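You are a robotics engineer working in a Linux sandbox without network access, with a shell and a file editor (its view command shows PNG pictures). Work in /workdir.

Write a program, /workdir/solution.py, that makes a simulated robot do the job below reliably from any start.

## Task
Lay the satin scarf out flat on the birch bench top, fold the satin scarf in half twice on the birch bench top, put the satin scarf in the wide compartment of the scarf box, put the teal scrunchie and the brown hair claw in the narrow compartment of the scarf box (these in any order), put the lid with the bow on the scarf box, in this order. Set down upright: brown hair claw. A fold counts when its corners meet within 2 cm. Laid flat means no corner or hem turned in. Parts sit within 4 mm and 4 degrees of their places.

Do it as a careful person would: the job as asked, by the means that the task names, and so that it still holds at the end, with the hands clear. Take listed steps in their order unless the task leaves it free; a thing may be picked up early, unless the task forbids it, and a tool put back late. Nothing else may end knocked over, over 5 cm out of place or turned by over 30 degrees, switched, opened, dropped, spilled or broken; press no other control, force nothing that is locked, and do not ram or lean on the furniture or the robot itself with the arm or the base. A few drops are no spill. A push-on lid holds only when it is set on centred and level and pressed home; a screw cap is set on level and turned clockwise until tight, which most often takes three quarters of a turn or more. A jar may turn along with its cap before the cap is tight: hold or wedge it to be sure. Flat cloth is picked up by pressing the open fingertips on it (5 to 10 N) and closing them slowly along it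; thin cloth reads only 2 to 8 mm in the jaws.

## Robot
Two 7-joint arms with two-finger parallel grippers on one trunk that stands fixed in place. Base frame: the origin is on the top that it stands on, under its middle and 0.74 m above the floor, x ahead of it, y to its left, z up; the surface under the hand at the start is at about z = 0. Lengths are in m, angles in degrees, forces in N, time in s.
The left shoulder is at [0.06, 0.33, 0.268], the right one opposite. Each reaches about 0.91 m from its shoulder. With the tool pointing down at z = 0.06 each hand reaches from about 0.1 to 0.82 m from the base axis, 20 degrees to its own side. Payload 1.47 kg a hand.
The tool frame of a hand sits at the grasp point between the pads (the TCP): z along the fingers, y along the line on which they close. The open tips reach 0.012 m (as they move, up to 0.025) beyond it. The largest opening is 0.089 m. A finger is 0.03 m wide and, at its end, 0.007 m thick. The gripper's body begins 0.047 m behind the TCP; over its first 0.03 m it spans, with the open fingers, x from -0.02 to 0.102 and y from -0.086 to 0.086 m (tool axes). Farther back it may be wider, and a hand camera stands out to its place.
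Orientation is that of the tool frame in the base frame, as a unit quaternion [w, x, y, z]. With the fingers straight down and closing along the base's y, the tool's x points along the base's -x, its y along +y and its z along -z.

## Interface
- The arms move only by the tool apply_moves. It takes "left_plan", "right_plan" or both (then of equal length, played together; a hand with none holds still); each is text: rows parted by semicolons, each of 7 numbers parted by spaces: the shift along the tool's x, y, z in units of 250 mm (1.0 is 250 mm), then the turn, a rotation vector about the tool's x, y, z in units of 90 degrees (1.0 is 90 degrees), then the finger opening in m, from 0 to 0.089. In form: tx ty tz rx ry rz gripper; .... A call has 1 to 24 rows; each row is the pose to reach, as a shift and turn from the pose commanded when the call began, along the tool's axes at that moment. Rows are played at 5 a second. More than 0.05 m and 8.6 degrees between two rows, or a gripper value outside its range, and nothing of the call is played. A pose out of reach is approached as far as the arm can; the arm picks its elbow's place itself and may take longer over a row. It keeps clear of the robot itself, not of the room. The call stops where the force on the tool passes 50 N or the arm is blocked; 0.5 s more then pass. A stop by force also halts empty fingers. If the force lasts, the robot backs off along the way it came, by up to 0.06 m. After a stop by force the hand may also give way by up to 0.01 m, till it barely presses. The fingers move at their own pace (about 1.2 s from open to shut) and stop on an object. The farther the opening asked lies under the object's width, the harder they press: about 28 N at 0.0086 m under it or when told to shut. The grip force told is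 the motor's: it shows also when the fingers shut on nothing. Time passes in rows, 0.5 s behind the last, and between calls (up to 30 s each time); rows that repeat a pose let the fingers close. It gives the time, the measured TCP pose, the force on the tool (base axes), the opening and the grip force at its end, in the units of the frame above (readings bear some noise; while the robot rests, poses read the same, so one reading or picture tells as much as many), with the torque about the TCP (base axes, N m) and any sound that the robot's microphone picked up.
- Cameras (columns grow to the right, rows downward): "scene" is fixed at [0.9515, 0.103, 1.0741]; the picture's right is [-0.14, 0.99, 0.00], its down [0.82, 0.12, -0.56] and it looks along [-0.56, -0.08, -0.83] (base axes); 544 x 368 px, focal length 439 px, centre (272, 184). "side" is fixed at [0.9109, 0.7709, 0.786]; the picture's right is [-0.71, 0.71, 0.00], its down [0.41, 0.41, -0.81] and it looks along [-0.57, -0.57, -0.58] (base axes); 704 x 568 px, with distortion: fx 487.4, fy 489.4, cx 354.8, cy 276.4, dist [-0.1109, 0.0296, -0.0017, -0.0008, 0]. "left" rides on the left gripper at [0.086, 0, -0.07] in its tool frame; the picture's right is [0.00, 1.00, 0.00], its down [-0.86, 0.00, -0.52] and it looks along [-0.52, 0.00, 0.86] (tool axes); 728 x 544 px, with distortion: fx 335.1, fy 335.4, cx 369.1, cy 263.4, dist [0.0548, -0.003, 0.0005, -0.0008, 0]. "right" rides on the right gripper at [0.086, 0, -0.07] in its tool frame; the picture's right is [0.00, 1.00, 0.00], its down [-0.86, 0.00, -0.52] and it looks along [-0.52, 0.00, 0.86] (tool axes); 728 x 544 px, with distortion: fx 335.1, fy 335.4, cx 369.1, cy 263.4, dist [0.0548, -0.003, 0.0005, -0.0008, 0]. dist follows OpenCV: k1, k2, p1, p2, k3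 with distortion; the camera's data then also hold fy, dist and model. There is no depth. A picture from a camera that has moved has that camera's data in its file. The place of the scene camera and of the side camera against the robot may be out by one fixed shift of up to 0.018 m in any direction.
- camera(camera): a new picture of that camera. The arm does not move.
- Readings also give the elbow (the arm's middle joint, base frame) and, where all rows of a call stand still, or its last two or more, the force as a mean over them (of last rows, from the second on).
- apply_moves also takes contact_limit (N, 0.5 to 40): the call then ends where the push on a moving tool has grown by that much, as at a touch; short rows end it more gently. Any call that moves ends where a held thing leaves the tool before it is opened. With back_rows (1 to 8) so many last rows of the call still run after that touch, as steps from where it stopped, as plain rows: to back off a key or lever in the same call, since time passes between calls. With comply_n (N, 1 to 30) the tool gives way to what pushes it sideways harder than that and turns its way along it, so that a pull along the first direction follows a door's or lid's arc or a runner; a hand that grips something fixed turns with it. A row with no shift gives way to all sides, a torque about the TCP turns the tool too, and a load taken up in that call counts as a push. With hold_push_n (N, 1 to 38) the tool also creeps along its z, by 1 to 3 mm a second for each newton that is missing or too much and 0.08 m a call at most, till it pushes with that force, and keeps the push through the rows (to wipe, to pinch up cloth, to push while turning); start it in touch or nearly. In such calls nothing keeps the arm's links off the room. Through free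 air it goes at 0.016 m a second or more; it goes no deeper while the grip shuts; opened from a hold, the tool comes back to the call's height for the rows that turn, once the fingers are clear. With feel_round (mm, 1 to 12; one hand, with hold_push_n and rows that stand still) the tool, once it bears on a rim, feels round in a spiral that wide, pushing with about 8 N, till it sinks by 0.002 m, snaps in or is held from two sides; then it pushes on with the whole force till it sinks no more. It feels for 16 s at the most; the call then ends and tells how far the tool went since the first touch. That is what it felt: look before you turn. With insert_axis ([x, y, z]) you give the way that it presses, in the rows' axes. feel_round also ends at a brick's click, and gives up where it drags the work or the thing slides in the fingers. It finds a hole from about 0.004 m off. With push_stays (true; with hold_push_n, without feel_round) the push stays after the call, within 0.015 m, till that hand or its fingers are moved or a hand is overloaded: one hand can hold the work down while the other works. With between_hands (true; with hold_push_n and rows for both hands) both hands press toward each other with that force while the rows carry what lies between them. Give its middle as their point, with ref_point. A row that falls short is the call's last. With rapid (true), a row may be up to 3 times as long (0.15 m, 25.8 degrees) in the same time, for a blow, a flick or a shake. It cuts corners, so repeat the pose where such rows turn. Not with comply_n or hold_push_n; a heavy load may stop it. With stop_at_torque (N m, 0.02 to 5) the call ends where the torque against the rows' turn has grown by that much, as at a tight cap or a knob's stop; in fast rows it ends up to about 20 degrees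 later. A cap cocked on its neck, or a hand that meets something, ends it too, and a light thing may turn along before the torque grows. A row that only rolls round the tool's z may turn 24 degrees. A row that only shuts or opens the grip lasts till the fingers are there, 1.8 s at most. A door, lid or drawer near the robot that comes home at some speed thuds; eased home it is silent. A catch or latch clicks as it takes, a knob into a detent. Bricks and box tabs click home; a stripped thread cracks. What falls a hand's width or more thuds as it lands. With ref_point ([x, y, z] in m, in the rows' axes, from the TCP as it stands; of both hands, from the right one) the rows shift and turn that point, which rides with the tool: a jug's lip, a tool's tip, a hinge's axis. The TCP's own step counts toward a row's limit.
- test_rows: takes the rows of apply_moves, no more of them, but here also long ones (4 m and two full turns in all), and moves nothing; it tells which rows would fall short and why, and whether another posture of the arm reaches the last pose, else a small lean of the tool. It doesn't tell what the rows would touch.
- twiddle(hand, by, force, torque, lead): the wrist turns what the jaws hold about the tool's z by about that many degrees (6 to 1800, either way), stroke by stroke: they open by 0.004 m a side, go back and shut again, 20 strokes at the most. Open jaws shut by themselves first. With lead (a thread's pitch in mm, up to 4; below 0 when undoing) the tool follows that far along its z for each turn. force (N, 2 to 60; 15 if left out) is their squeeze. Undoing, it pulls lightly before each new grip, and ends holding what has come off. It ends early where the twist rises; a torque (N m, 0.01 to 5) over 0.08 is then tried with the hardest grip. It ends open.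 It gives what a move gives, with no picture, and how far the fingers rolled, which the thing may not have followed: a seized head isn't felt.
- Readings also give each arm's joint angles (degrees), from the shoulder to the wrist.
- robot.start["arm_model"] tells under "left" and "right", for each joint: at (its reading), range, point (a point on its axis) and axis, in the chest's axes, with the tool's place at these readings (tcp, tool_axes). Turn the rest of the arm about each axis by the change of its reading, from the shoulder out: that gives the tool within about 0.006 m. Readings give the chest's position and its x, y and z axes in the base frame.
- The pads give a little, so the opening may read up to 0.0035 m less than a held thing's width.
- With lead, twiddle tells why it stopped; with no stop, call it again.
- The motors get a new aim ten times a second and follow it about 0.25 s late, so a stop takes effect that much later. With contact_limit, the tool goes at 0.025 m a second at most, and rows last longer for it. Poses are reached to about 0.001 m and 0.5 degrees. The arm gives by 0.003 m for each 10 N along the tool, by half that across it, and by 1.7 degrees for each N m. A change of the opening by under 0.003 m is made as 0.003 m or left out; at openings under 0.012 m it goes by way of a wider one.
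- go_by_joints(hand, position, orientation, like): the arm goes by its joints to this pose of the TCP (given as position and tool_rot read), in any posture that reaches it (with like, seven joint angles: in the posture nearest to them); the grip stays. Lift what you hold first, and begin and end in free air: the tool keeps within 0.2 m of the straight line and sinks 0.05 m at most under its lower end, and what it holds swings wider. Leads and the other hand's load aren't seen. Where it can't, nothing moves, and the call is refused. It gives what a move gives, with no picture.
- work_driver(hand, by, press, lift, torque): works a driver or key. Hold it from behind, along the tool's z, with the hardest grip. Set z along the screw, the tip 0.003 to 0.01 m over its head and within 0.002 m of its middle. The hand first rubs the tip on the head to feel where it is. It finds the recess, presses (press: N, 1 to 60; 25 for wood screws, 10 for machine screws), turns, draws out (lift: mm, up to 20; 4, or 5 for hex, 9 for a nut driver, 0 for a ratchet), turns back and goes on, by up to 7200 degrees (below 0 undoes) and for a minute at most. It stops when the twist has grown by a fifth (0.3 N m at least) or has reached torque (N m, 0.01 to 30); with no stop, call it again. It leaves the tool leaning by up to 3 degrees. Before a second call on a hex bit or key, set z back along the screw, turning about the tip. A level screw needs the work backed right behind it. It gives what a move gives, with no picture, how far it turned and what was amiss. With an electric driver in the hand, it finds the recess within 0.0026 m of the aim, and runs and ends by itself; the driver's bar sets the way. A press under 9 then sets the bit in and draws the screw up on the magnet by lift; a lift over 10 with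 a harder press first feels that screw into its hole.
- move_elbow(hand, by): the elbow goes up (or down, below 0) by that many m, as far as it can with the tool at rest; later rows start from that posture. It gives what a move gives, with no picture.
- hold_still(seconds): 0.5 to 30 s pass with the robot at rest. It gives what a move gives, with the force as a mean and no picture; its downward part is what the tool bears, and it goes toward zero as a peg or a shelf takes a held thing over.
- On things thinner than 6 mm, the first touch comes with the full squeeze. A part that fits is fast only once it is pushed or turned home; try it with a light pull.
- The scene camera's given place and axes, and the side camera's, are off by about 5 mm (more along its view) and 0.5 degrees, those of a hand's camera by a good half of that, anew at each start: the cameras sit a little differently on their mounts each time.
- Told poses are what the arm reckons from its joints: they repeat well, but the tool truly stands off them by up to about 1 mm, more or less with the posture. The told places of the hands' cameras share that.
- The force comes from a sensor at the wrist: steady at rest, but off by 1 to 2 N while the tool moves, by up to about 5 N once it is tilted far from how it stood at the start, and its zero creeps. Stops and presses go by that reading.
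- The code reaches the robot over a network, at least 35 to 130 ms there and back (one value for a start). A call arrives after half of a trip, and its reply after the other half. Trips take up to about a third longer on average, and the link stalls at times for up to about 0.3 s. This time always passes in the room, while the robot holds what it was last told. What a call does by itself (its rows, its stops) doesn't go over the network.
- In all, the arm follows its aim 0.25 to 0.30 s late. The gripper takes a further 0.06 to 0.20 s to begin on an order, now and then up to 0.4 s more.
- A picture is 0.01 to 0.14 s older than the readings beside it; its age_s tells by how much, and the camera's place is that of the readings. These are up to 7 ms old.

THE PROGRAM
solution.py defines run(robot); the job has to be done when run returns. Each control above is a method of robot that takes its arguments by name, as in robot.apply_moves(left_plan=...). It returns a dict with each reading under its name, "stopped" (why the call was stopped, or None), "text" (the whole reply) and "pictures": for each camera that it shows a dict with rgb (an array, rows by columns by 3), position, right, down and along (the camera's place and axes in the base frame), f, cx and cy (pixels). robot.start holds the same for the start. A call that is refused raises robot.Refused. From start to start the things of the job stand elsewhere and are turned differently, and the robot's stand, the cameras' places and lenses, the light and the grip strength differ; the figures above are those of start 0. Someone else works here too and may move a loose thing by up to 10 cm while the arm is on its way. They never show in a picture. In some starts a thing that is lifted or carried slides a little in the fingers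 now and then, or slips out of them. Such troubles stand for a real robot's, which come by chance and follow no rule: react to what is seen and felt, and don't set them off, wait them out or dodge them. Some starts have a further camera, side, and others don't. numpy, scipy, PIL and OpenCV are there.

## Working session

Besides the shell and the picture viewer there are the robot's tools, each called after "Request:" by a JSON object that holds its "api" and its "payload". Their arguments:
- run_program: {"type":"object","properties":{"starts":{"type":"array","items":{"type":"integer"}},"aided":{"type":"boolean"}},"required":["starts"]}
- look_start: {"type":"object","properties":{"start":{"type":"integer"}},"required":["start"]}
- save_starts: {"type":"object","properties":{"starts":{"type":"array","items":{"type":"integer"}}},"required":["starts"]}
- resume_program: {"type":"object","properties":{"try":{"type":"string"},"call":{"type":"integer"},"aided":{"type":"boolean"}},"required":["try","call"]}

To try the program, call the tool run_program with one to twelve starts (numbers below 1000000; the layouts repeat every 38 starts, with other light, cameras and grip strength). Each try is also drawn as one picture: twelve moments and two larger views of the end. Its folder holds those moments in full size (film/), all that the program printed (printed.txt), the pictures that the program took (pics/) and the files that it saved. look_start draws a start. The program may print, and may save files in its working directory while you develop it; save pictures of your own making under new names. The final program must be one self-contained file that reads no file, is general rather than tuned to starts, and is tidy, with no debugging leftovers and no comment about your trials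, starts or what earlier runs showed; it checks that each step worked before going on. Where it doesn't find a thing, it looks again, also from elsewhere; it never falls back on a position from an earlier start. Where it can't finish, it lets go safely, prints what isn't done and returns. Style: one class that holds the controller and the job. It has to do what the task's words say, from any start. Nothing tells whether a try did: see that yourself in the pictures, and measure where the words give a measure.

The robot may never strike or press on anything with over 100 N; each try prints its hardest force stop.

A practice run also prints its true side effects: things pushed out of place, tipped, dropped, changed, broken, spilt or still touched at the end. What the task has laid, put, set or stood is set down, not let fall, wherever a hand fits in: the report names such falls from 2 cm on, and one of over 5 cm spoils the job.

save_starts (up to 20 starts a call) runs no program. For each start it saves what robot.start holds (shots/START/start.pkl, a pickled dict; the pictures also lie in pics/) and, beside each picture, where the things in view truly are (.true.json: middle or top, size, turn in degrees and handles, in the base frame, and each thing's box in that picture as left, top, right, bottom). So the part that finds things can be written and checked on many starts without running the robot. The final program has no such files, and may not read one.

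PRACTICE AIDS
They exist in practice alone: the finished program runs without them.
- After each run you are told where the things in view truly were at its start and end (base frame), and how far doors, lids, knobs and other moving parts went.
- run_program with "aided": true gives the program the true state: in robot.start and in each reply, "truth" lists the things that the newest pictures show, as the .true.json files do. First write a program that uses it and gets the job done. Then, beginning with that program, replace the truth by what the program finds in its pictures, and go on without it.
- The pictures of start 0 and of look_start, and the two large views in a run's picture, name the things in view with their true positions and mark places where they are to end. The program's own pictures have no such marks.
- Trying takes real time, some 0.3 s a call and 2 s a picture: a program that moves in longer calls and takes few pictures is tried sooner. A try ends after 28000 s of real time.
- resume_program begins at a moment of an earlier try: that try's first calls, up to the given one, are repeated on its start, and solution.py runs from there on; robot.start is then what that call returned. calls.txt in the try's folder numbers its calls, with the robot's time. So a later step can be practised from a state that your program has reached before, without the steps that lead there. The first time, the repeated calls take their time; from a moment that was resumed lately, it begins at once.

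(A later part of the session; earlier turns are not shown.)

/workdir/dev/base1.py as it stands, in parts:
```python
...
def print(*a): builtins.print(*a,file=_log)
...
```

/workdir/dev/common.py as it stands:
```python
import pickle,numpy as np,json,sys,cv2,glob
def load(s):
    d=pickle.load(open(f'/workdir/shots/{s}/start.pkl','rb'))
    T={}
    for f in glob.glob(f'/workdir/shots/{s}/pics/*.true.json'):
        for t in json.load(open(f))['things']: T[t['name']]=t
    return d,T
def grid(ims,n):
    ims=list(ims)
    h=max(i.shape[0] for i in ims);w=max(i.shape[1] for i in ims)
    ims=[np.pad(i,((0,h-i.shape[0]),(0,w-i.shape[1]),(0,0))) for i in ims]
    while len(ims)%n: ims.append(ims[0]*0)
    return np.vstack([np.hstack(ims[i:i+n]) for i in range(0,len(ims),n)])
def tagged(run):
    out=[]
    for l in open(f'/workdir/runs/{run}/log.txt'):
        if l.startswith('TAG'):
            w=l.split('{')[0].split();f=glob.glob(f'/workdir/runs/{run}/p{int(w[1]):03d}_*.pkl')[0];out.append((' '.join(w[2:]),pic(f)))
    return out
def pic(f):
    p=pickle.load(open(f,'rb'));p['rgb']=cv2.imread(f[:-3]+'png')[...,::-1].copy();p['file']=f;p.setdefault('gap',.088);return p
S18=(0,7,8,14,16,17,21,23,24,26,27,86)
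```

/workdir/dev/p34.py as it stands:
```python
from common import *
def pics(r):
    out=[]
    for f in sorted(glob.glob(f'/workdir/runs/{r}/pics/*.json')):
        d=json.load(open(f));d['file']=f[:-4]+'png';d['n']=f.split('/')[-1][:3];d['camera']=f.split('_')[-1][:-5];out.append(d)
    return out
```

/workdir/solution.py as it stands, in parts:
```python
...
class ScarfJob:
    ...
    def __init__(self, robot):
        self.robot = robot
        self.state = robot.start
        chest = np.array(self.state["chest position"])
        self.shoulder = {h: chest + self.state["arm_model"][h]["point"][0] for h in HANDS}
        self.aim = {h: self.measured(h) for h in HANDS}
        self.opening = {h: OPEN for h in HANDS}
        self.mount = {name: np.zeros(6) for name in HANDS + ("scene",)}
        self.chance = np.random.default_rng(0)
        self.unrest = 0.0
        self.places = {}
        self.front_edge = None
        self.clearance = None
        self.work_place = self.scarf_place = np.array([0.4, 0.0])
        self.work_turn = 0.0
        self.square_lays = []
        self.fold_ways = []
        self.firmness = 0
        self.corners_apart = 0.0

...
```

Request:
{"api": "run_program", "payload": {"starts": [1040,1043,1046,1049,1052,1055,1058,1061,1064,1067,1070,1073]}}

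```text
start 1040: the program ran to its end; ended at 384 s after 235 calls; force stops 0; side effects: none; picture: runs/035_start1040/film.png
truly, at the start (base frame, m): satin scarf middle [0.429, 0.034, 0.021], its own corners [[0.418, -0.049, 0.0], [0.537, 0.026, 0.006], [0.466, 0.156, 0.004], [0.303, -0.003, 0.0]], 31% lying open; birch bench top top [0.288, 0.164, 0.0], turned 45.0 degrees; wide compartment of the scarf box top [0.563, 0.155, 0.004], turned 144.0 degrees; teal scrunchie middle [0.45, 0.367, 0.014], its own corners [[0.451, 0.395, 0.015], [0.422, 0.362, 0.013], [0.459, 0.341, 0.013], [0.474, 0.385, 0.014]], 71% lying open; narrow compartment of the scarf box top [0.648, 0.271, 0.004], turned 144.0 degrees; brown hair claw middle [0.413, 0.292, 0.019], turned -108.0 degrees; scarf box middle [0.585, 0.185, 0.021], turned 144.0 degrees; scarf box lid middle [0.264, -0.194, 0.021], turned 118.0 degrees; small dish middle [0.432, 0.33, 0.005], turned -116.0 degrees
truly, at the end (base frame, m): satin scarf middle [0.573, 0.172, 0.009], its own corners [[0.611, 0.065, 0.006], [0.585, 0.072, 0.011], [0.586, 0.048, 0.01], [0.611, 0.058, 0.009]], 26% lying open; birch bench top top [0.288, 0.164, 0.0], turned 45.0 degrees; wide compartment of the scarf box top [0.564, 0.16, 0.004], turned 144.0 degrees; teal scrunchie middle [0.685, 0.25, 0.013], its own corners [[0.674, 0.275, 0.015], [0.661, 0.233, 0.013], [0.704, 0.229, 0.013], [0.7, 0.275, 0.014]], 72% lying open; narrow compartment of the scarf box top [0.648, 0.276, 0.004], turned 144.0 degrees; brown hair claw middle [0.612, 0.304, 0.019], turned -126.0 degrees; scarf box middle [0.585, 0.19, 0.021], turned 144.0 degrees; scarf box lid middle [0.586, 0.189, 0.049], turned -36.0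 degrees; small dish middle [0.432, 0.33, 0.005], turned -116.0 degrees
Not done: the corners of the scarf have slid over 2 cm apart in the box. The rest is in place.

start 1043: the program ran to its end; ended at 387 s after 235 calls; force stops 0; side effects: none; picture: runs/035_start1043/film.png
truly, at the start (base frame, m): satin scarf middle [0.429, 0.012, 0.019], its own corners [[0.416, -0.089, 0.0], [0.51, 0.018, 0.0], [0.379, 0.121, 0.0], [0.283, 0.003, 0.002]], 33% lying open; birch bench top top [0.288, 0.164, 0.0], turned 45.0 degrees; wide compartment of the scarf box top [0.669, 0.168, 0.004], turned -47.0 degrees; teal scrunchie middle [0.459, 0.338, 0.014], its own corners [[0.454, 0.366, 0.015], [0.431, 0.329, 0.013], [0.472, 0.313, 0.013], [0.479, 0.359, 0.014]], 72% lying open; narrow compartment of the scarf box top [0.563, 0.072, 0.004], turned -47.0 degrees; brown hair claw middle [0.433, 0.258, 0.019], turned -99.0 degrees; scarf box middle [0.642, 0.143, 0.021], turned -47.0 degrees; scarf box lid middle [0.262, -0.202, 0.021], turned 52.0 degrees; small dish middle [0.446, 0.298, 0.005], turned -107.0 degrees
truly, at the end (base frame, m): satin scarf middle [0.659, 0.179, 0.007], its own corners [[0.779, 0.177, 0.005], [0.772, 0.186, 0.005], [0.772, 0.203, 0.004], [0.781, 0.17, 0.008]], 27% lying open; birch bench top top [0.288, 0.164, 0.0], turned 45.0 degrees; wide compartment of the scarf box top [0.666, 0.169, 0.004], turned -47.0 degrees; teal scrunchie middle [0.532, 0.106, 0.013], its own corners [[0.523, 0.132, 0.015], [0.506, 0.092, 0.013], [0.549, 0.084, 0.013], [0.549, 0.13, 0.014]], 71% lying open; narrow compartment of the scarf box top [0.56, 0.072, 0.004], turned -47.0 degrees; brown hair claw middle [0.593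, 0.038, 0.019], turned -137.0 degrees; scarf box middle [0.639, 0.144, 0.021], turned -47.0 degrees; scarf box lid middle [0.639, 0.144, 0.049], turned 133.0 degrees; small dish middle [0.446, 0.298, 0.005], turned -107.0 degrees
truly, parts that move: right window handle turns from 0 (shut) to 90 (open) degrees: 0 at the start, 0 to 0 on the way, 0 at the end
Not done: the corners of the scarf have slid over 2 cm apart in the box. The rest is in place.

start 1046: the program ran to its end; ended at 514 s after 293 calls; force stops 0; side effects: none; picture: runs/035_start1046/film.png
truly, at the start (base frame, m): satin scarf middle [0.364, -0.056, 0.02], its own corners [[0.389, -0.111, 0.0], [0.461, -0.008, 0.001], [0.324, 0.035, 0.003], [0.246, -0.152, 0.0]], 24% lying open; birch bench top top [0.238, -0.03, 0.0], turned 90.0 degrees; wide compartment of the scarf box top [0.473, 0.259, 0.004], turned -2.0 degrees; teal scrunchie middle [0.191, 0.228, 0.014], its own corners [[0.164, 0.223, 0.015], [0.201, 0.2, 0.013], [0.216, 0.241, 0.013], [0.17, 0.248, 0.014]], 71% lying open; narrow compartment of the scarf box top [0.467, 0.116, 0.004], turned -2.0 degrees; brown hair claw middle [0.272, 0.204, 0.019], turned -8.0 degrees; scarf box middle [0.472, 0.222, 0.021], turned -2.0 degrees; scarf box lid middle [0.474, -0.411, 0.021], turned -82.0 degrees; small dish middle [0.232, 0.216, 0.005], turned -16.0 degrees
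truly, at the end (base frame, m): satin scarf middle [0.466, 0.264, 0.008], its own corners [[0.546, 0.176, 0.007], [0.553, 0.177, 0.014], [0.561, 0.2, 0.015], [0.538, 0.174, 0.005]], 27% lying open; birch bench top top [0.238, -0.03, 0.0], turned 90.0 degrees; wide compartment of the scarf box top [0.469, 0.255, 0.004], turned -2.0 degrees; teal scrunchie middle [0.417, 0.114, 0.013], its own corners [[0.423, 0.087, 0.015], [0.444, 0.125, 0.013], [0.403, 0.138, 0.013], [0.398, 0.092, 0.014]], 71% lying open; narrow compartment of the scarf box top [0.463, 0.112, 0.004], turned -2.0 degrees; brown hair claw middle [0.51, 0.112, 0.019], turned -92.0 degrees; scarf box middle [0.468, 0.218, 0.021], turned -2.0 degrees; scarf box lid middle [0.468, 0.219, 0.049], turned -2.0 degrees; red scrunchie middle [0.24, -0.464, 0.014], its own corners [[0.263, -0.48, 0.014], [0.26, -0.444, 0.013], [0.216, -0.447, 0.013], [0.217, -0.48, 0.014]], 71% lying open; pink hair claw middle [0.24, -0.546, 0.019], turned 90.0 degrees; order tray middle [0.195, -0.505, 0.006], turned 90.0 degrees; ribbon reel middle [0.15, -0.464, 0.015], turned 90.0 degrees; hair pin tin middle [0.15, -0.546, 0.014], turned 90.0 degrees; small dish middle [0.232, 0.216, 0.005], turned -16.0 degrees
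truly, parts that move: teal postal box right front ear turns from 90 (shut) to 0 (open) degrees: -0 at the start, -0 to -0 on the way, -0 at the end; teal postal box right side turns from 90 (shut) to 0 (open) degrees: 0 at the start, 0 to 0 on the way, 0 at the end; teal postal box right back ear turns from 90 (shut) to 0 (open) degrees: 0 at the start, 0 to 0 on the way, 0 at the end
Not done: the corners of the scarf have slid over 2 cm apart in the box. The rest is in place.

start 1049: the program ran to its end; ended at 385 s after 229 calls; force stops 0; side effects: none; picture: runs/035_start1049/film.png
truly, at the start (base frame, m): satin scarf middle [0.289, 0.154, 0.019], its own corners [[0.265, 0.068, 0.0], [0.365, 0.175, 0.005], [0.248, 0.258, 0.0], [0.164, 0.132, 0.0]], 31% lying open; birch bench top top [0.217, 0.235, 0.0], turned 45.0 degrees; wide compartment of the scarf box top [0.588, 0.303, 0.004], turned 43.0 degrees; teal scrunchie middle [0.372, 0.346, 0.014], its own corners [[0.393, 0.328, 0.015], [0.387, 0.371, 0.013], [0.346, 0.357, 0.013], [0.37, 0.317, 0.014]], 70% lying open; narrow compartment of the scarf box top [0.686, 0.198, 0.004], turned 43.0 degrees; brown hair claw middle [0.34, 0.424, 0.019], turned 120.0 degrees; scarf box middle [0.613, 0.276, 0.021], turned 43.0 degrees; scarf box lid middle [0.161, -0.148, 0.021], turned 50.0 degrees; small dish middle [0.356, 0.385, 0.005], turned 112.0 degrees
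truly, at the end (base frame, m): satin scarf middle [0.586, 0.308, 0.008], its own corners [[0.577, 0.188, 0.004], [0.601, 0.196, 0.018], [0.588, 0.185, 0.013], [0.58, 0.191, 0.006]], 26% lying open; birch bench top top [0.217, 0.235, 0.0], turned 45.0 degrees; wide compartment of the scarf box top [0.583, 0.304, 0.004], turned 43.0 degrees; teal scrunchie middle [0.648, 0.168, 0.013], its own corners [[0.676, 0.169, 0.015], [0.643, 0.197, 0.013], [0.622, 0.159, 0.013], [0.666, 0.145, 0.014]], 70% lying open; narrow compartment of the scarf box top [0.681, 0.199, 0.004], turned 43.0 degrees; brown hair claw middle [0.714, 0.232, 0.019], turned 133.0 degrees; scarf box middle [0.609, 0.277, 0.021], turned 43.0 degrees; scarf box lid middle [0.61, 0.277, 0.049], turned 43.0 degrees; small dish middle [0.356, 0.385, 0.005], turned 112.0 degrees
truly, parts that move: teal postal box right lid wing turns from 90 (shut) to 0 (open) degrees: 0 at the start, 0 to 0 on the way, 0 at the end; teal postal box lid turns from 90 (shut) to 0 (open) degrees: 0 at the start, 0 to 0 on the way, 0 at the end; teal postal box right back ear turns from 90 (shut) to 0 (open) degrees: 0 at the start, 0 to 0 on the way, 0 at the end; teal postal box back wall turns from 90 (shut) to 0 (open) degrees: -0 at the start, -0 to -0 on the way, -0 at the end; teal postal box inner wall turns from 90 (shut) to 0 (open) degrees: 0 at the start, 0 to 0 on the way, 0 at the end; teal postal box front wall turns from 90 (shut) to 0 (open) degrees: -0 at the start, -0 to -0 on the way, -0 at the end; teal postal box right front ear turns from 90 (shut) to 0 (open) degrees: -0 at the start, -0 to -0 on the way, -0 at the end; teal postal box right side turns from 90 (shut) to 0 (open) degrees: 0 at the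 start, 0 to 0 on the way, 0 at the end
Done: the folded scarf, the scrunchie and the hair claw are in the box, and the lid is on.

start 1052: the program ran to its end; ended at 470 s after 239 calls; force stops 0; side effects: none; picture: runs/035_start1052/film.png
truly, at the start (base frame, m): satin scarf middle [0.429, 0.103, 0.021], its own corners [[0.415, 0.035, 0.0], [0.522, 0.048, 0.0], [0.525, 0.218, 0.004], [0.255, 0.118, 0.0]], 35% lying open; birch bench top top [0.288, 0.164, 0.0], turned 45.0 degrees; wide compartment of the scarf box top [0.68, 0.259, 0.004], turned 38.0 degrees; teal scrunchie middle [0.568, 0.43, 0.014], its own corners [[0.588, 0.449, 0.015], [0.544, 0.447, 0.013], [0.555, 0.404, 0.013], [0.597, 0.425, 0.014]], 73% lying open; narrow compartment of the scarf box top [0.769, 0.146, 0.004], turned 38.0 degrees; brown hair claw middle [0.488, 0.404, 0.019], turned -154.0 degrees; scarf box middle [0.703, 0.23, 0.021], turned 38.0 degrees; scarf box lid middle [0.261, -0.183, 0.021], turned 122.0 degrees; small dish middle [0.528, 0.417, 0.005], turned -162.0 degrees; right window handle middle [0.182, 0.717, 0.607], turned to 0.0 degrees (shut 0.0, open 90.0)
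truly, at the end (base frame, m): satin scarf middle [0.291, -0.078, 0.007], its own corners [[0.374, -0.251, 0.01], [0.319, -0.036, 0.0], [0.147, 0.11, 0.0], [0.328, -0.053, 0.0]], 34% lying open; birch bench top top [0.288, 0.164, 0.0], turned 45.0 degrees; wide compartment of the scarf box top [0.68, 0.259, 0.004], turned 38.0 degrees; teal scrunchie middle [0.568, 0.43, 0.014], its own corners [[0.588, 0.449, 0.015], [0.544, 0.447, 0.013], [0.555, 0.404, 0.013], [0.597, 0.425, 0.014]], 73% lying open; narrow compartment of the scarf box top [0.769, 0.146, 0.004], turned 38.0 degrees; brown hair claw middle [0.488, 0.404, 0.019], turned -154.0 degrees; scarf box middle [0.703, 0.23, 0.021], turned 38.0 degrees; scarf box lid middle [0.32, 0.518, 0.021], turned 135.0 degrees; small dish middle [0.528, 0.417, 0.005], turned -162.0 degrees
truly, parts that move: right window handle turns from 0 (shut) to 90 (open) degrees: 0 at the start, 0 to 0 on the way, 0 at the end
Not done (the scarf does not lie flat): lay out, fold and box the scarf; put the hair claw in the box; put the scrunchie in the box; put the lid on

start 1055: the program ran to its end; ended at 512 s after 283 calls; force stops 0; side effects: none; picture: runs/035_start1055/film.png
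truly, at the start (base frame, m): satin scarf middle [0.362, -0.05, 0.018], its own corners [[0.401, -0.118, 0.0], [0.455, 0.004, 0.0], [0.247, 0.035, 0.0], [0.304, -0.18, 0.0]], 34% lying open; birch bench top top [0.238, -0.03, 0.0], turned 90.0 degrees; wide compartment of the scarf box top [0.473, 0.174, 0.004], turned 174.0 degrees; teal scrunchie middle [0.246, 0.127, 0.014], its own corners [[0.254, 0.1, 0.015], [0.272, 0.14, 0.013], [0.229, 0.15, 0.013], [0.229, 0.103, 0.014]], 71% lying open; narrow compartment of the scarf box top [0.487, 0.317, 0.004], turned 174.0 degrees; brown hair claw middle [0.258, 0.21, 0.019], turned 90.0 degrees; scarf box middle [0.477, 0.211, 0.021], turned 174.0 degrees; scarf box lid middle [0.475, -0.328, 0.021], turned 100.0 degrees; small dish middle [0.252, 0.169, 0.005], turned 82.0 degrees
truly, at the end (base frame, m): satin scarf middle [0.462, 0.168, 0.008], its own corners [[0.532, 0.072, 0.018], [0.535, 0.078, 0.009], [0.528, 0.074, 0.007], [0.539, 0.086, 0.013]], 26% lying open; birch bench top top [0.238, -0.03, 0.0], turned 90.0 degrees; wide compartment of the scarf box top [0.469, 0.17, 0.004], turned 175.0 degrees; teal scrunchie middle [0.531, 0.306, 0.013], its own corners [[0.557, 0.297, 0.015], [0.535, 0.335, 0.013], [0.503, 0.306, 0.013], [0.54, 0.278, 0.014]], 69% lying open; narrow compartment of the scarf box top [0.483, 0.313, 0.004], turned 175.0 degrees; brown hair claw middle [0.437, 0.316, 0.019], turned 85.0 degrees; scarf box middle [0.473, 0.207, 0.021], turned 175.0 degrees; scarf box lid middle [0.473, 0.207, 0.049], turned 175.0 degrees; red scrunchie middle [0.24, -0.464, 0.014], its own corners [[0.263, -0.48, 0.014], [0.26, -0.444, 0.013], [0.216, -0.447, 0.013], [0.217, -0.48, 0.014]],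 71% lying open; pink hair claw middle [0.24, -0.546, 0.019], turned 90.0 degrees; order tray middle [0.195, -0.505, 0.006], turned 90.0 degrees; ribbon reel middle [0.15, -0.464, 0.015], turned 90.0 degrees; hair pin tin middle [0.15, -0.546, 0.014], turned 90.0 degrees; small dish middle [0.252, 0.169, 0.005], turned 82.0 degrees
Done: the folded scarf, the scrunchie and the hair claw are in the box, and the lid is on.

start 1058: the program ran to its end; ended at 562 s after 303 calls; force stops 1, the hardest at 50 N; side effects: none; picture: runs/035_start1058/film.png
truly, at the start (base frame, m): satin scarf middle [0.397, 0.012, 0.021], its own corners [[0.437, -0.054, 0.0], [0.471, 0.065, 0.0], [0.323, 0.058, 0.0], [0.255, -0.093, 0.0]], 30% lying open; birch bench top top [0.238, -0.03, 0.0], turned 90.0 degrees; wide compartment of the scarf box top [0.451, 0.233, 0.004], turned 91.0 degrees; teal scrunchie middle [0.236, 0.232, 0.014], its own corners [[0.236, 0.204, 0.015], [0.264, 0.238, 0.013], [0.227, 0.259, 0.013], [0.213, 0.215, 0.014]], 72% lying open; narrow compartment of the scarf box top [0.595, 0.235, 0.004], turned 91.0 degrees; brown hair claw middle [0.272, 0.308, 0.019], turned 72.0 degrees; scarf box middle [0.488, 0.234, 0.021], turned 91.0 degrees; scarf box lid middle [0.48, -0.419, 0.021], turned -30.0 degrees; small dish middle [0.254, 0.27, 0.005], turned 64.0 degrees
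truly, at the end (base frame, m): satin scarf middle [0.48, 0.0, 0.003], its own corners [[0.492, 0.109, 0.003], [0.519, 0.113, 0.004], [0.505, 0.111, 0.001], [0.503, 0.113, 0.0]], 26% lying open; birch bench top top [0.238, -0.03, 0.0], turned 90.0 degrees; wide compartment of the scarf box top [0.452, 0.235, 0.004], turned 91.0 degrees; teal scrunchie middle [0.236, 0.232, 0.014], its own corners [[0.236, 0.204, 0.015], [0.264, 0.238, 0.013], [0.227, 0.259, 0.013], [0.213, 0.215, 0.014]], 72% lying open; narrow compartment of the scarf box top [0.595, 0.238, 0.004], turned 91.0 degrees; brown hair claw middle [0.272, 0.308, 0.019], turned 72.0 degrees; scarf box middle [0.489, 0.236, 0.021], turned 91.0 degrees; scarf box lid middle [0.481, -0.501, 0.021], turned 0.0 degrees; red scrunchie middle [0.24, -0.464, 0.014], its own corners [[0.263, -0.48, 0.014], [0.26, -0.444, 0.013], [0.216, -0.446, 0.013], [0.217, -0.48, 0.014]], 71% lying open; pink hair claw middle [0.24, -0.546, 0.019], turned 90.0 degrees; order tray middle [0.195, -0.505, 0.006], turned 90.0 degrees; ribbon reel middle [0.15, -0.464, 0.015], turned 90.0 degrees; hair pin tin middle [0.15, -0.546, 0.014], turned 90.0 degrees; small dish middle [0.254, 0.27, 0.005], turned 64.0 degrees
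Not done (the scarf does not lie flat): lay out, fold and box the scarf; put the hair claw in the box; put the scrunchie in the box; put the lid on

start 1061: the program ran to its end; ended at 366 s after 208 calls; force stops 0; side effects: none; picture: runs/035_start1061/film.png
truly, at the start (base frame, m): satin scarf middle [0.375, -0.025, 0.018], its own corners [[0.445, -0.121, 0.0], [0.43, 0.035, 0.0], [0.278, 0.025, 0.0], [0.301, -0.148, 0.0]], 38% lying open; birch bench top top [0.238, -0.03, 0.0], turned 90.0 degrees; wide compartment of the scarf box top [0.448, 0.267, 0.004], turned 96.0 degrees; teal scrunchie middle [0.227, 0.164, 0.014], its own corners [[0.244, 0.142, 0.015], [0.247, 0.186, 0.013], [0.204, 0.18, 0.013], [0.219, 0.137, 0.014]], 73% lying open; narrow compartment of the scarf box top [0.591, 0.282, 0.004], turned 96.0 degrees; brown hair claw middle [0.212, 0.247, 0.019], turned 109.0 degrees; scarf box middle [0.485, 0.271, 0.021], turned 96.0 degrees; scarf box lid middle [0.483, -0.401, 0.021], turned 0.0 degrees; red scrunchie middle [0.24, -0.464, 0.014], its own corners [[0.263, -0.48, 0.014], [0.26, -0.444, 0.013], [0.216, -0.446, 0.013], [0.217, -0.48, 0.014]], 71% lying open; pink hair claw middle [0.24, -0.546, 0.019], turned 90.0 degrees; order tray middle [0.195, -0.505, 0.006], turned 90.0 degrees; ribbon reel middle [0.15, -0.464, 0.015], turned 90.0 degrees; hair pin tin middle [0.15, -0.546, 0.014], turned 90.0 degrees; small dish middle [0.219, 0.206, 0.005], turned 101.0 degrees
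truly, at the end (base frame, m): satin scarf middle [0.44, 0.25, 0.008], its own corners [[0.523, 0.329, 0.009], [0.521, 0.337, 0.004], [0.527, 0.336, 0.005], [0.522, 0.333, 0.009]], 25% lying open; birch bench top top [0.238, -0.03, 0.0], turned 90.0 degrees; wide compartment of the scarf box top [0.443, 0.269, 0.004], turned 96.0 degrees; teal scrunchie middle [0.591, 0.237, 0.013], its own corners [[0.618, 0.23, 0.015], [0.592, 0.266, 0.013], [0.563, 0.234, 0.013], [0.602, 0.211, 0.014]], 72% lying open; narrow compartment of the scarf box top [0.586, 0.285, 0.004], turned 96.0 degrees; brown hair claw middle [0.581, 0.329, 0.019], turned -174.0 degrees; scarf box middle [0.48, 0.273, 0.021], turned 96.0 degrees; scarf box lid middle [0.481, 0.273, 0.049], turned -84.0 degrees; red scrunchie middle [0.24, -0.464, 0.014], its own corners [[0.263, -0.48, 0.014], [0.26, -0.444, 0.013], [0.216, -0.446, 0.013], [0.217, -0.48, 0.014]], 71% lying open; pink hair claw middle [0.24, -0.546, 0.019], turned 90.0 degrees; order tray middle [0.195, -0.505, 0.006], turned 90.0 degrees; ribbon reel middle [0.15, -0.464, 0.015], turned 90.0 degrees; hair pin tin middle [0.15, -0.546, 0.014], turned 90.0 degrees; small dish middle [0.219, 0.206, 0.005], turned 101.0 degrees
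Done: the folded scarf, the scrunchie and the hair claw are in the box, and the lid is on.

start 1064: the program ran to its end; ended at 421 s after 241 calls; force stops 0; side effects: none; picture: runs/035_start1064/film.png
truly, at the start (base frame, m): satin scarf middle [0.338, -0.007, 0.018], its own corners [[0.383, -0.082, 0.0], [0.427, 0.051, 0.0], [0.265, 0.127, 0.003], [0.215, -0.097, 0.0]], 30% lying open; birch bench top top [0.238, -0.03, 0.0], turned 90.0 degrees; wide compartment of the scarf box top [0.529, 0.207, 0.004], turned -81.0 degrees; teal scrunchie middle [0.19, 0.232, 0.014], its own corners [[0.167, 0.249, 0.015], [0.176, 0.206, 0.013], [0.216, 0.223, 0.013], [0.19, 0.261, 0.014]], 72% lying open; narrow compartment of the scarf box top [0.387, 0.185, 0.004], turned -81.0 degrees; brown hair claw middle [0.227, 0.157, 0.019], turned -56.0 degrees; scarf box middle [0.493, 0.201, 0.021], turned -81.0 degrees; scarf box lid middle [0.484, -0.344, 0.021], turned 102.0 degrees; small dish middle [0.208, 0.194, 0.005], turned -64.0 degrees
truly, at the end (base frame, m): satin scarf middle [0.525, 0.227, 0.007], its own corners [[0.623, 0.173, 0.006], [0.62, 0.155, 0.006], [0.618, 0.158, 0.004], [0.625, 0.169, 0.004]], 26% lying open; birch bench top top [0.238, -0.03, 0.0], turned 90.0 degrees; wide compartment of the scarf box top [0.525, 0.214, 0.004], turned -82.0 degrees; teal scrunchie middle [0.373, 0.234, 0.013], its own corners [[0.359, 0.258, 0.015], [0.35, 0.216, 0.013], [0.394, 0.216, 0.013], [0.384, 0.261, 0.014]], 71% lying open; narrow compartment of the scarf box top [0.383, 0.193, 0.004], turned -82.0 degrees; brown hair claw middle [0.389, 0.146, 0.019], turned 8.0 degrees; scarf box middle [0.488, 0.208, 0.021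], turned -82.0 degrees; scarf box lid middle [0.489, 0.208, 0.049], turned 98.0 degrees; red scrunchie middle [0.24, -0.464, 0.014], its own corners [[0.263, -0.48, 0.014], [0.26, -0.444, 0.013], [0.216, -0.446, 0.013], [0.217, -0.48, 0.014]], 71% lying open; pink hair claw middle [0.24, -0.546, 0.019], turned 90.0 degrees; order tray middle [0.195, -0.505, 0.006], turned 90.0 degrees; ribbon reel middle [0.15, -0.464, 0.015], turned 90.0 degrees; hair pin tin middle [0.15, -0.546, 0.014], turned 90.0 degrees; small dish middle [0.217, 0.167, 0.005], turned -63.0 degrees
Done: the folded scarf, the scrunchie and the hair claw are in the box, and the lid is on.

start 1067: the program ran to its end; ended at 357 s after 216 calls; force stops 0; side effects: none; picture: runs/035_start1067/film.png
truly, at the start (base frame, m): satin scarf middle [0.363, -0.017, 0.021], its own corners [[0.391, -0.078, 0.0], [0.435, 0.042, 0.0], [0.256, 0.061, 0.001], [0.25, -0.114, 0.0]], 29% lying open; birch bench top top [0.238, -0.03, 0.0], turned 90.0 degrees; wide compartment of the scarf box top [0.46, 0.335, 0.004], turned 90.0 degrees; teal scrunchie middle [0.241, 0.27, 0.014], its own corners [[0.251, 0.296, 0.015], [0.213, 0.275, 0.013], [0.24, 0.241, 0.013], [0.269, 0.277, 0.014]], 71% lying open; narrow compartment of the scarf box top [0.603, 0.335, 0.004], turned 90.0 degrees; brown hair claw middle [0.18, 0.212, 0.019], turned -129.0 degrees; scarf box middle [0.497, 0.335, 0.021], turned 90.0 degrees; scarf box lid middle [0.477, -0.421, 0.021], turned -85.0 degrees; small dish middle [0.21, 0.241, 0.005], turned -137.0 degrees
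truly, at the end (base frame, m): satin scarf middle [0.451, 0.316, 0.007], its own corners [[0.538, 0.389, 0.01], [0.544, 0.39, 0.004], [0.544, 0.392, 0.005], [0.54, 0.394, 0.008]], 26% lying open; birch bench top top [0.238, -0.03, 0.0], turned 90.0 degrees; wide compartment of the scarf box top [0.456, 0.33, 0.004], turned 90.0 degrees; teal scrunchie middle [0.599, 0.284, 0.013], its own corners [[0.61, 0.309, 0.015], [0.57, 0.291, 0.013], [0.596, 0.256, 0.013], [0.627, 0.29, 0.014]], 71% lying open; narrow compartment of the scarf box top [0.599, 0.329, 0.004], turned 90.0 degrees; brown hair claw middle [0.601, 0.377, 0.019], turned 180.0 degrees; scarf box middle [0.493, 0.33, 0.021], turned 90.0 degrees; scarf box lid middle [0.494, 0.331, 0.049], turned -90.0 degrees; red scrunchie middle [0.24, -0.464, 0.014], its own corners [[0.263, -0.48, 0.014], [0.26, -0.444, 0.013], [0.216, -0.446, 0.013], [0.217, -0.48, 0.014]], 71% lying open; pink hair claw middle [0.24, -0.546, 0.019], turned 90.0 degrees; order tray middle [0.195, -0.505, 0.006], turned 90.0 degrees; ribbon reel middle [0.15, -0.464, 0.015], turned 90.0 degrees; hair pin tin middle [0.15, -0.546, 0.014], turned 90.0 degrees; small dish middle [0.21, 0.241, 0.005], turned -137.0 degrees
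Done: the folded scarf, the scrunchie and the hair claw are in the box, and the lid is on.

start 1070: the program ran to its end; ended at 384 s after 234 calls; force stops 0; side effects: none; picture: runs/035_start1070/film.png
truly, at the start (base frame, m): satin scarf middle [0.382, -0.043, 0.02], its own corners [[0.418, -0.114, 0.0], [0.442, 0.025, 0.0], [0.327, 0.109, 0.004], [0.228, -0.104, 0.0]], 32% lying open; birch bench top top [0.238, -0.03, 0.0], turned 90.0 degrees; wide compartment of the scarf box top [0.451, 0.248, 0.004], turned 93.0 degrees; teal scrunchie middle [0.216, 0.157, 0.014], its own corners [[0.22, 0.129, 0.015], [0.244, 0.166, 0.013], [0.203, 0.182, 0.013], [0.196, 0.136, 0.014]], 72% lying open; narrow compartment of the scarf box top [0.594, 0.257, 0.004], turned 93.0 degrees; brown hair claw middle [0.241, 0.237, 0.019], turned 81.0 degrees; scarf box middle [0.488, 0.25, 0.021], turned 93.0 degrees; scarf box lid middle [0.474, -0.387, 0.021], turned -174.0 degrees; small dish middle [0.229, 0.197, 0.005], turned 73.0 degrees
truly, at the end (base frame, m): satin scarf middle [0.45, 0.3, 0.009], its own corners [[0.357, 0.374, 0.008], [0.37, 0.379, 0.009], [0.368, 0.382, 0.005], [0.36, 0.377, 0.007]], 25% lying open; birch bench top top [0.238, -0.03, 0.0], turned 90.0 degrees; wide compartment of the scarf box top [0.453, 0.303, 0.004], turned 92.0 degrees; teal scrunchie middle [0.598, 0.264, 0.013], its own corners [[0.616, 0.243, 0.015], [0.616, 0.286, 0.013], [0.573, 0.278, 0.013], [0.591, 0.236, 0.014]], 71% lying open; narrow compartment of the scarf box top [0.597, 0.309, 0.004], turned 92.0 degrees; brown hair claw middle [0.594, 0.355, 0.019], turned 2.0 degrees; scarf box middle [0.49, 0.305, 0.021], turned 92.0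 degrees; scarf box lid middle [0.491, 0.305, 0.049], turned 92.0 degrees; red scrunchie middle [0.24, -0.464, 0.014], its own corners [[0.263, -0.48, 0.014], [0.26, -0.444, 0.013], [0.216, -0.447, 0.013], [0.217, -0.48, 0.014]], 71% lying open; pink hair claw middle [0.24, -0.546, 0.019], turned 90.0 degrees; order tray middle [0.195, -0.505, 0.006], turned 90.0 degrees; ribbon reel middle [0.15, -0.464, 0.015], turned 90.0 degrees; hair pin tin middle [0.15, -0.546, 0.014], turned 90.0 degrees; small dish middle [0.229, 0.197, 0.005], turned 73.0 degrees
Done: the folded scarf, the scrunchie and the hair claw are in the box, and the lid is on.

start 1073: the program ran to its end; ended at 458 s after 273 calls; force stops 1, the hardest at 50 N; side effects: none; picture: runs/035_start1073/film.png
truly, at the start (base frame, m): satin scarf middle [0.381, -0.076, 0.019], its own corners [[0.419, -0.139, 0.0], [0.445, 0.002, 0.0], [0.285, 0.046, 0.004], [0.313, -0.186, 0.0]], 30% lying open; birch bench top top [0.238, -0.03, 0.0], turned 90.0 degrees; wide compartment of the scarf box top [0.443, 0.296, 0.004], turned 80.0 degrees; teal scrunchie middle [0.222, 0.204, 0.014], its own corners [[0.225, 0.176, 0.015], [0.25, 0.212, 0.013], [0.21, 0.23, 0.013], [0.201, 0.184, 0.014]], 71% lying open; narrow compartment of the scarf box top [0.585, 0.271, 0.004], turned 80.0 degrees; brown hair claw middle [0.251, 0.283, 0.019], turned 78.0 degrees; scarf box middle [0.48, 0.29, 0.021], turned 80.0 degrees; scarf box lid middle [0.488, -0.352, 0.021], turned 13.0 degrees; small dish middle [0.237, 0.244, 0.005], turned 70.0 degrees
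truly, at the end (base frame, m): satin scarf middle [0.445, 0.311, 0.007], its own corners [[0.52, 0.219, 0.005], [0.514, 0.217, 0.017], [0.515, 0.213, 0.014], [0.517, 0.218, 0.008]], 26% lying open; birch bench top top [0.238, -0.03, 0.0], turned 90.0 degrees; wide compartment of the scarf box top [0.44, 0.294, 0.004], turned 80.0 degrees; teal scrunchie middle [0.572, 0.224, 0.013], its own corners [[0.585, 0.199, 0.015], [0.596, 0.241, 0.013], [0.552, 0.243, 0.013], [0.559, 0.198, 0.014]], 73% lying open; narrow compartment of the scarf box top [0.581, 0.269, 0.004], turned 80.0 degrees; brown hair claw middle [0.59, 0.313, 0.019], turned -10.0 degrees; scarf box middle [0.477, 0.288, 0.021], turned 80.0 degrees; scarf box lid middle [0.478, 0.288, 0.049], turned 80.0 degrees; red scrunchie middle [0.24, -0.464, 0.014], its own corners [[0.263, -0.48, 0.014], [0.26, -0.444, 0.013], [0.216, -0.447, 0.013], [0.217, -0.48, 0.014]], 71% lying open; pink hair claw middle [0.24, -0.546, 0.019], turned 90.0 degrees; order tray middle [0.195, -0.505, 0.006], turned 90.0 degrees; ribbon reel middle [0.15, -0.464, 0.015], turned 90.0 degrees; hair pin tin middle [0.15, -0.546, 0.014], turned 90.0 degrees; small dish middle [0.237, 0.244, 0.005], turned 70.0 degrees
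Done: the folded scarf, the scrunchie and the hair claw are in the box, and the lid is on.
```

```bash
cd /workdir/dev; grep -n "log(\|truth" ../solution.py; python3 - <<'E'
import numpy as np,itertools
C={1040:[[0.611,0.065,0.006],[0.585,0.072,0.011],[0.586,0.048,0.01],[0.611,0.058,0.009]],
1043:[[0.779,0.177,0.005],[0.772,0.186,0.005],[0.772,0.203,0.004],[0.781,0.17,0.008]],
1046:[[0.546,0.176,0.007],[0.553,0.177,0.014],[0.561,0.2,0.015],[0.538,0.174,0.005]],
1049:[[0.577,0.188,0.004],[0.601,0.196,0.018],[0.588,0.185,0.013],[0.58,0.191,0.006]],
1055:[[0.532,0.072,0.018],[0.535,0.078,0.009],[0.528,0.074,0.007],[0.539,0.086,0.013]],
1061:[[0.523,0.329,0.009],[0.521,0.337,0.004],[0.527,0.336,0.005],[0.522,0.333,0.009]],
1064:[[0.623,0.173,0.006],[0.62,0.155,0.006],[0.618,0.158,0.004],[0.625,0.169,0.004]],
1067:[[0.538,0.389,0.01],[0.544,0.39,0.004],[0.544,0.392,0.005],[0.54,0.394,0.008]],
1070:[[0.357,0.374,0.008],[0.37,0.379,0.009],[0.368,0.382,0.005],[0.36,0.377,0.007]],
1073:[[0.52,0.219,0.005],[0.514,0.217,0.017],[0.515,0.213,0.014],[0.517,0.218,0.008]]}
for k,c in C.items(): print(k,round(1e3*max(np.linalg.norm(np.subtract(a,b)) for a,b in itertools.combinations(c,2)),1))
from p34 import *
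import cv2
rows=[]
for k in C:
    ps=pics(f'035_start{k}')
    i=max(i for i,p in enumerate(ps[:-1]) if p['position'][2]>0.57 and p['camera'] in('left','right') and 0.17<ps[i+1]['position'][2]<0.26)
    im=cv2.resize(cv2.imread(ps[i+1]['file']),(440,329));cv2.putText(im,f'{k} {ps[i+1]["n"]}',(10,25),0,.8,(0,0,255),2);rows.append(im)
while len(rows)%4: rows.append(rows[0]*0)
cv2.imwrite('/tmp/ab.png',np.vstack([np.hstack(rows[i:i+4]) for i in range(0,len(rows),4)]))
rows=[]
for k in (1052,1058,1070):
    for p in pics(f'035_start{k}'):
        if p['position'][2]>0.57 and p['camera'] in('left','right'):
            im=cv2.resize(cv2.imread(p['file']),(320,239));cv2.putText(im,f'{k} {p["n"]}',(10,25),0,.8,(0,0,255),2);rows.append(im)
    while len(rows)%6: rows.append(rows[0]*0)
cv2.imwrite('/tmp/ac.png',np.vstack([np.hstack(rows[i:i+6]) for i in range(0,len(rows),6)]))
E
```

```text
760:        shade = np.log(self.channels(picture, 0.8)[1] + 10)
1253:        shade = np.log(self.channels(picture, 0.8)[1] + 10)
1040 30.5
1043 34.4
1046 36.1
1049 28.9
1055 17.3
1061 9.6
1064 18.2
1067 8.5
1070 14.0
1073 13.6
```

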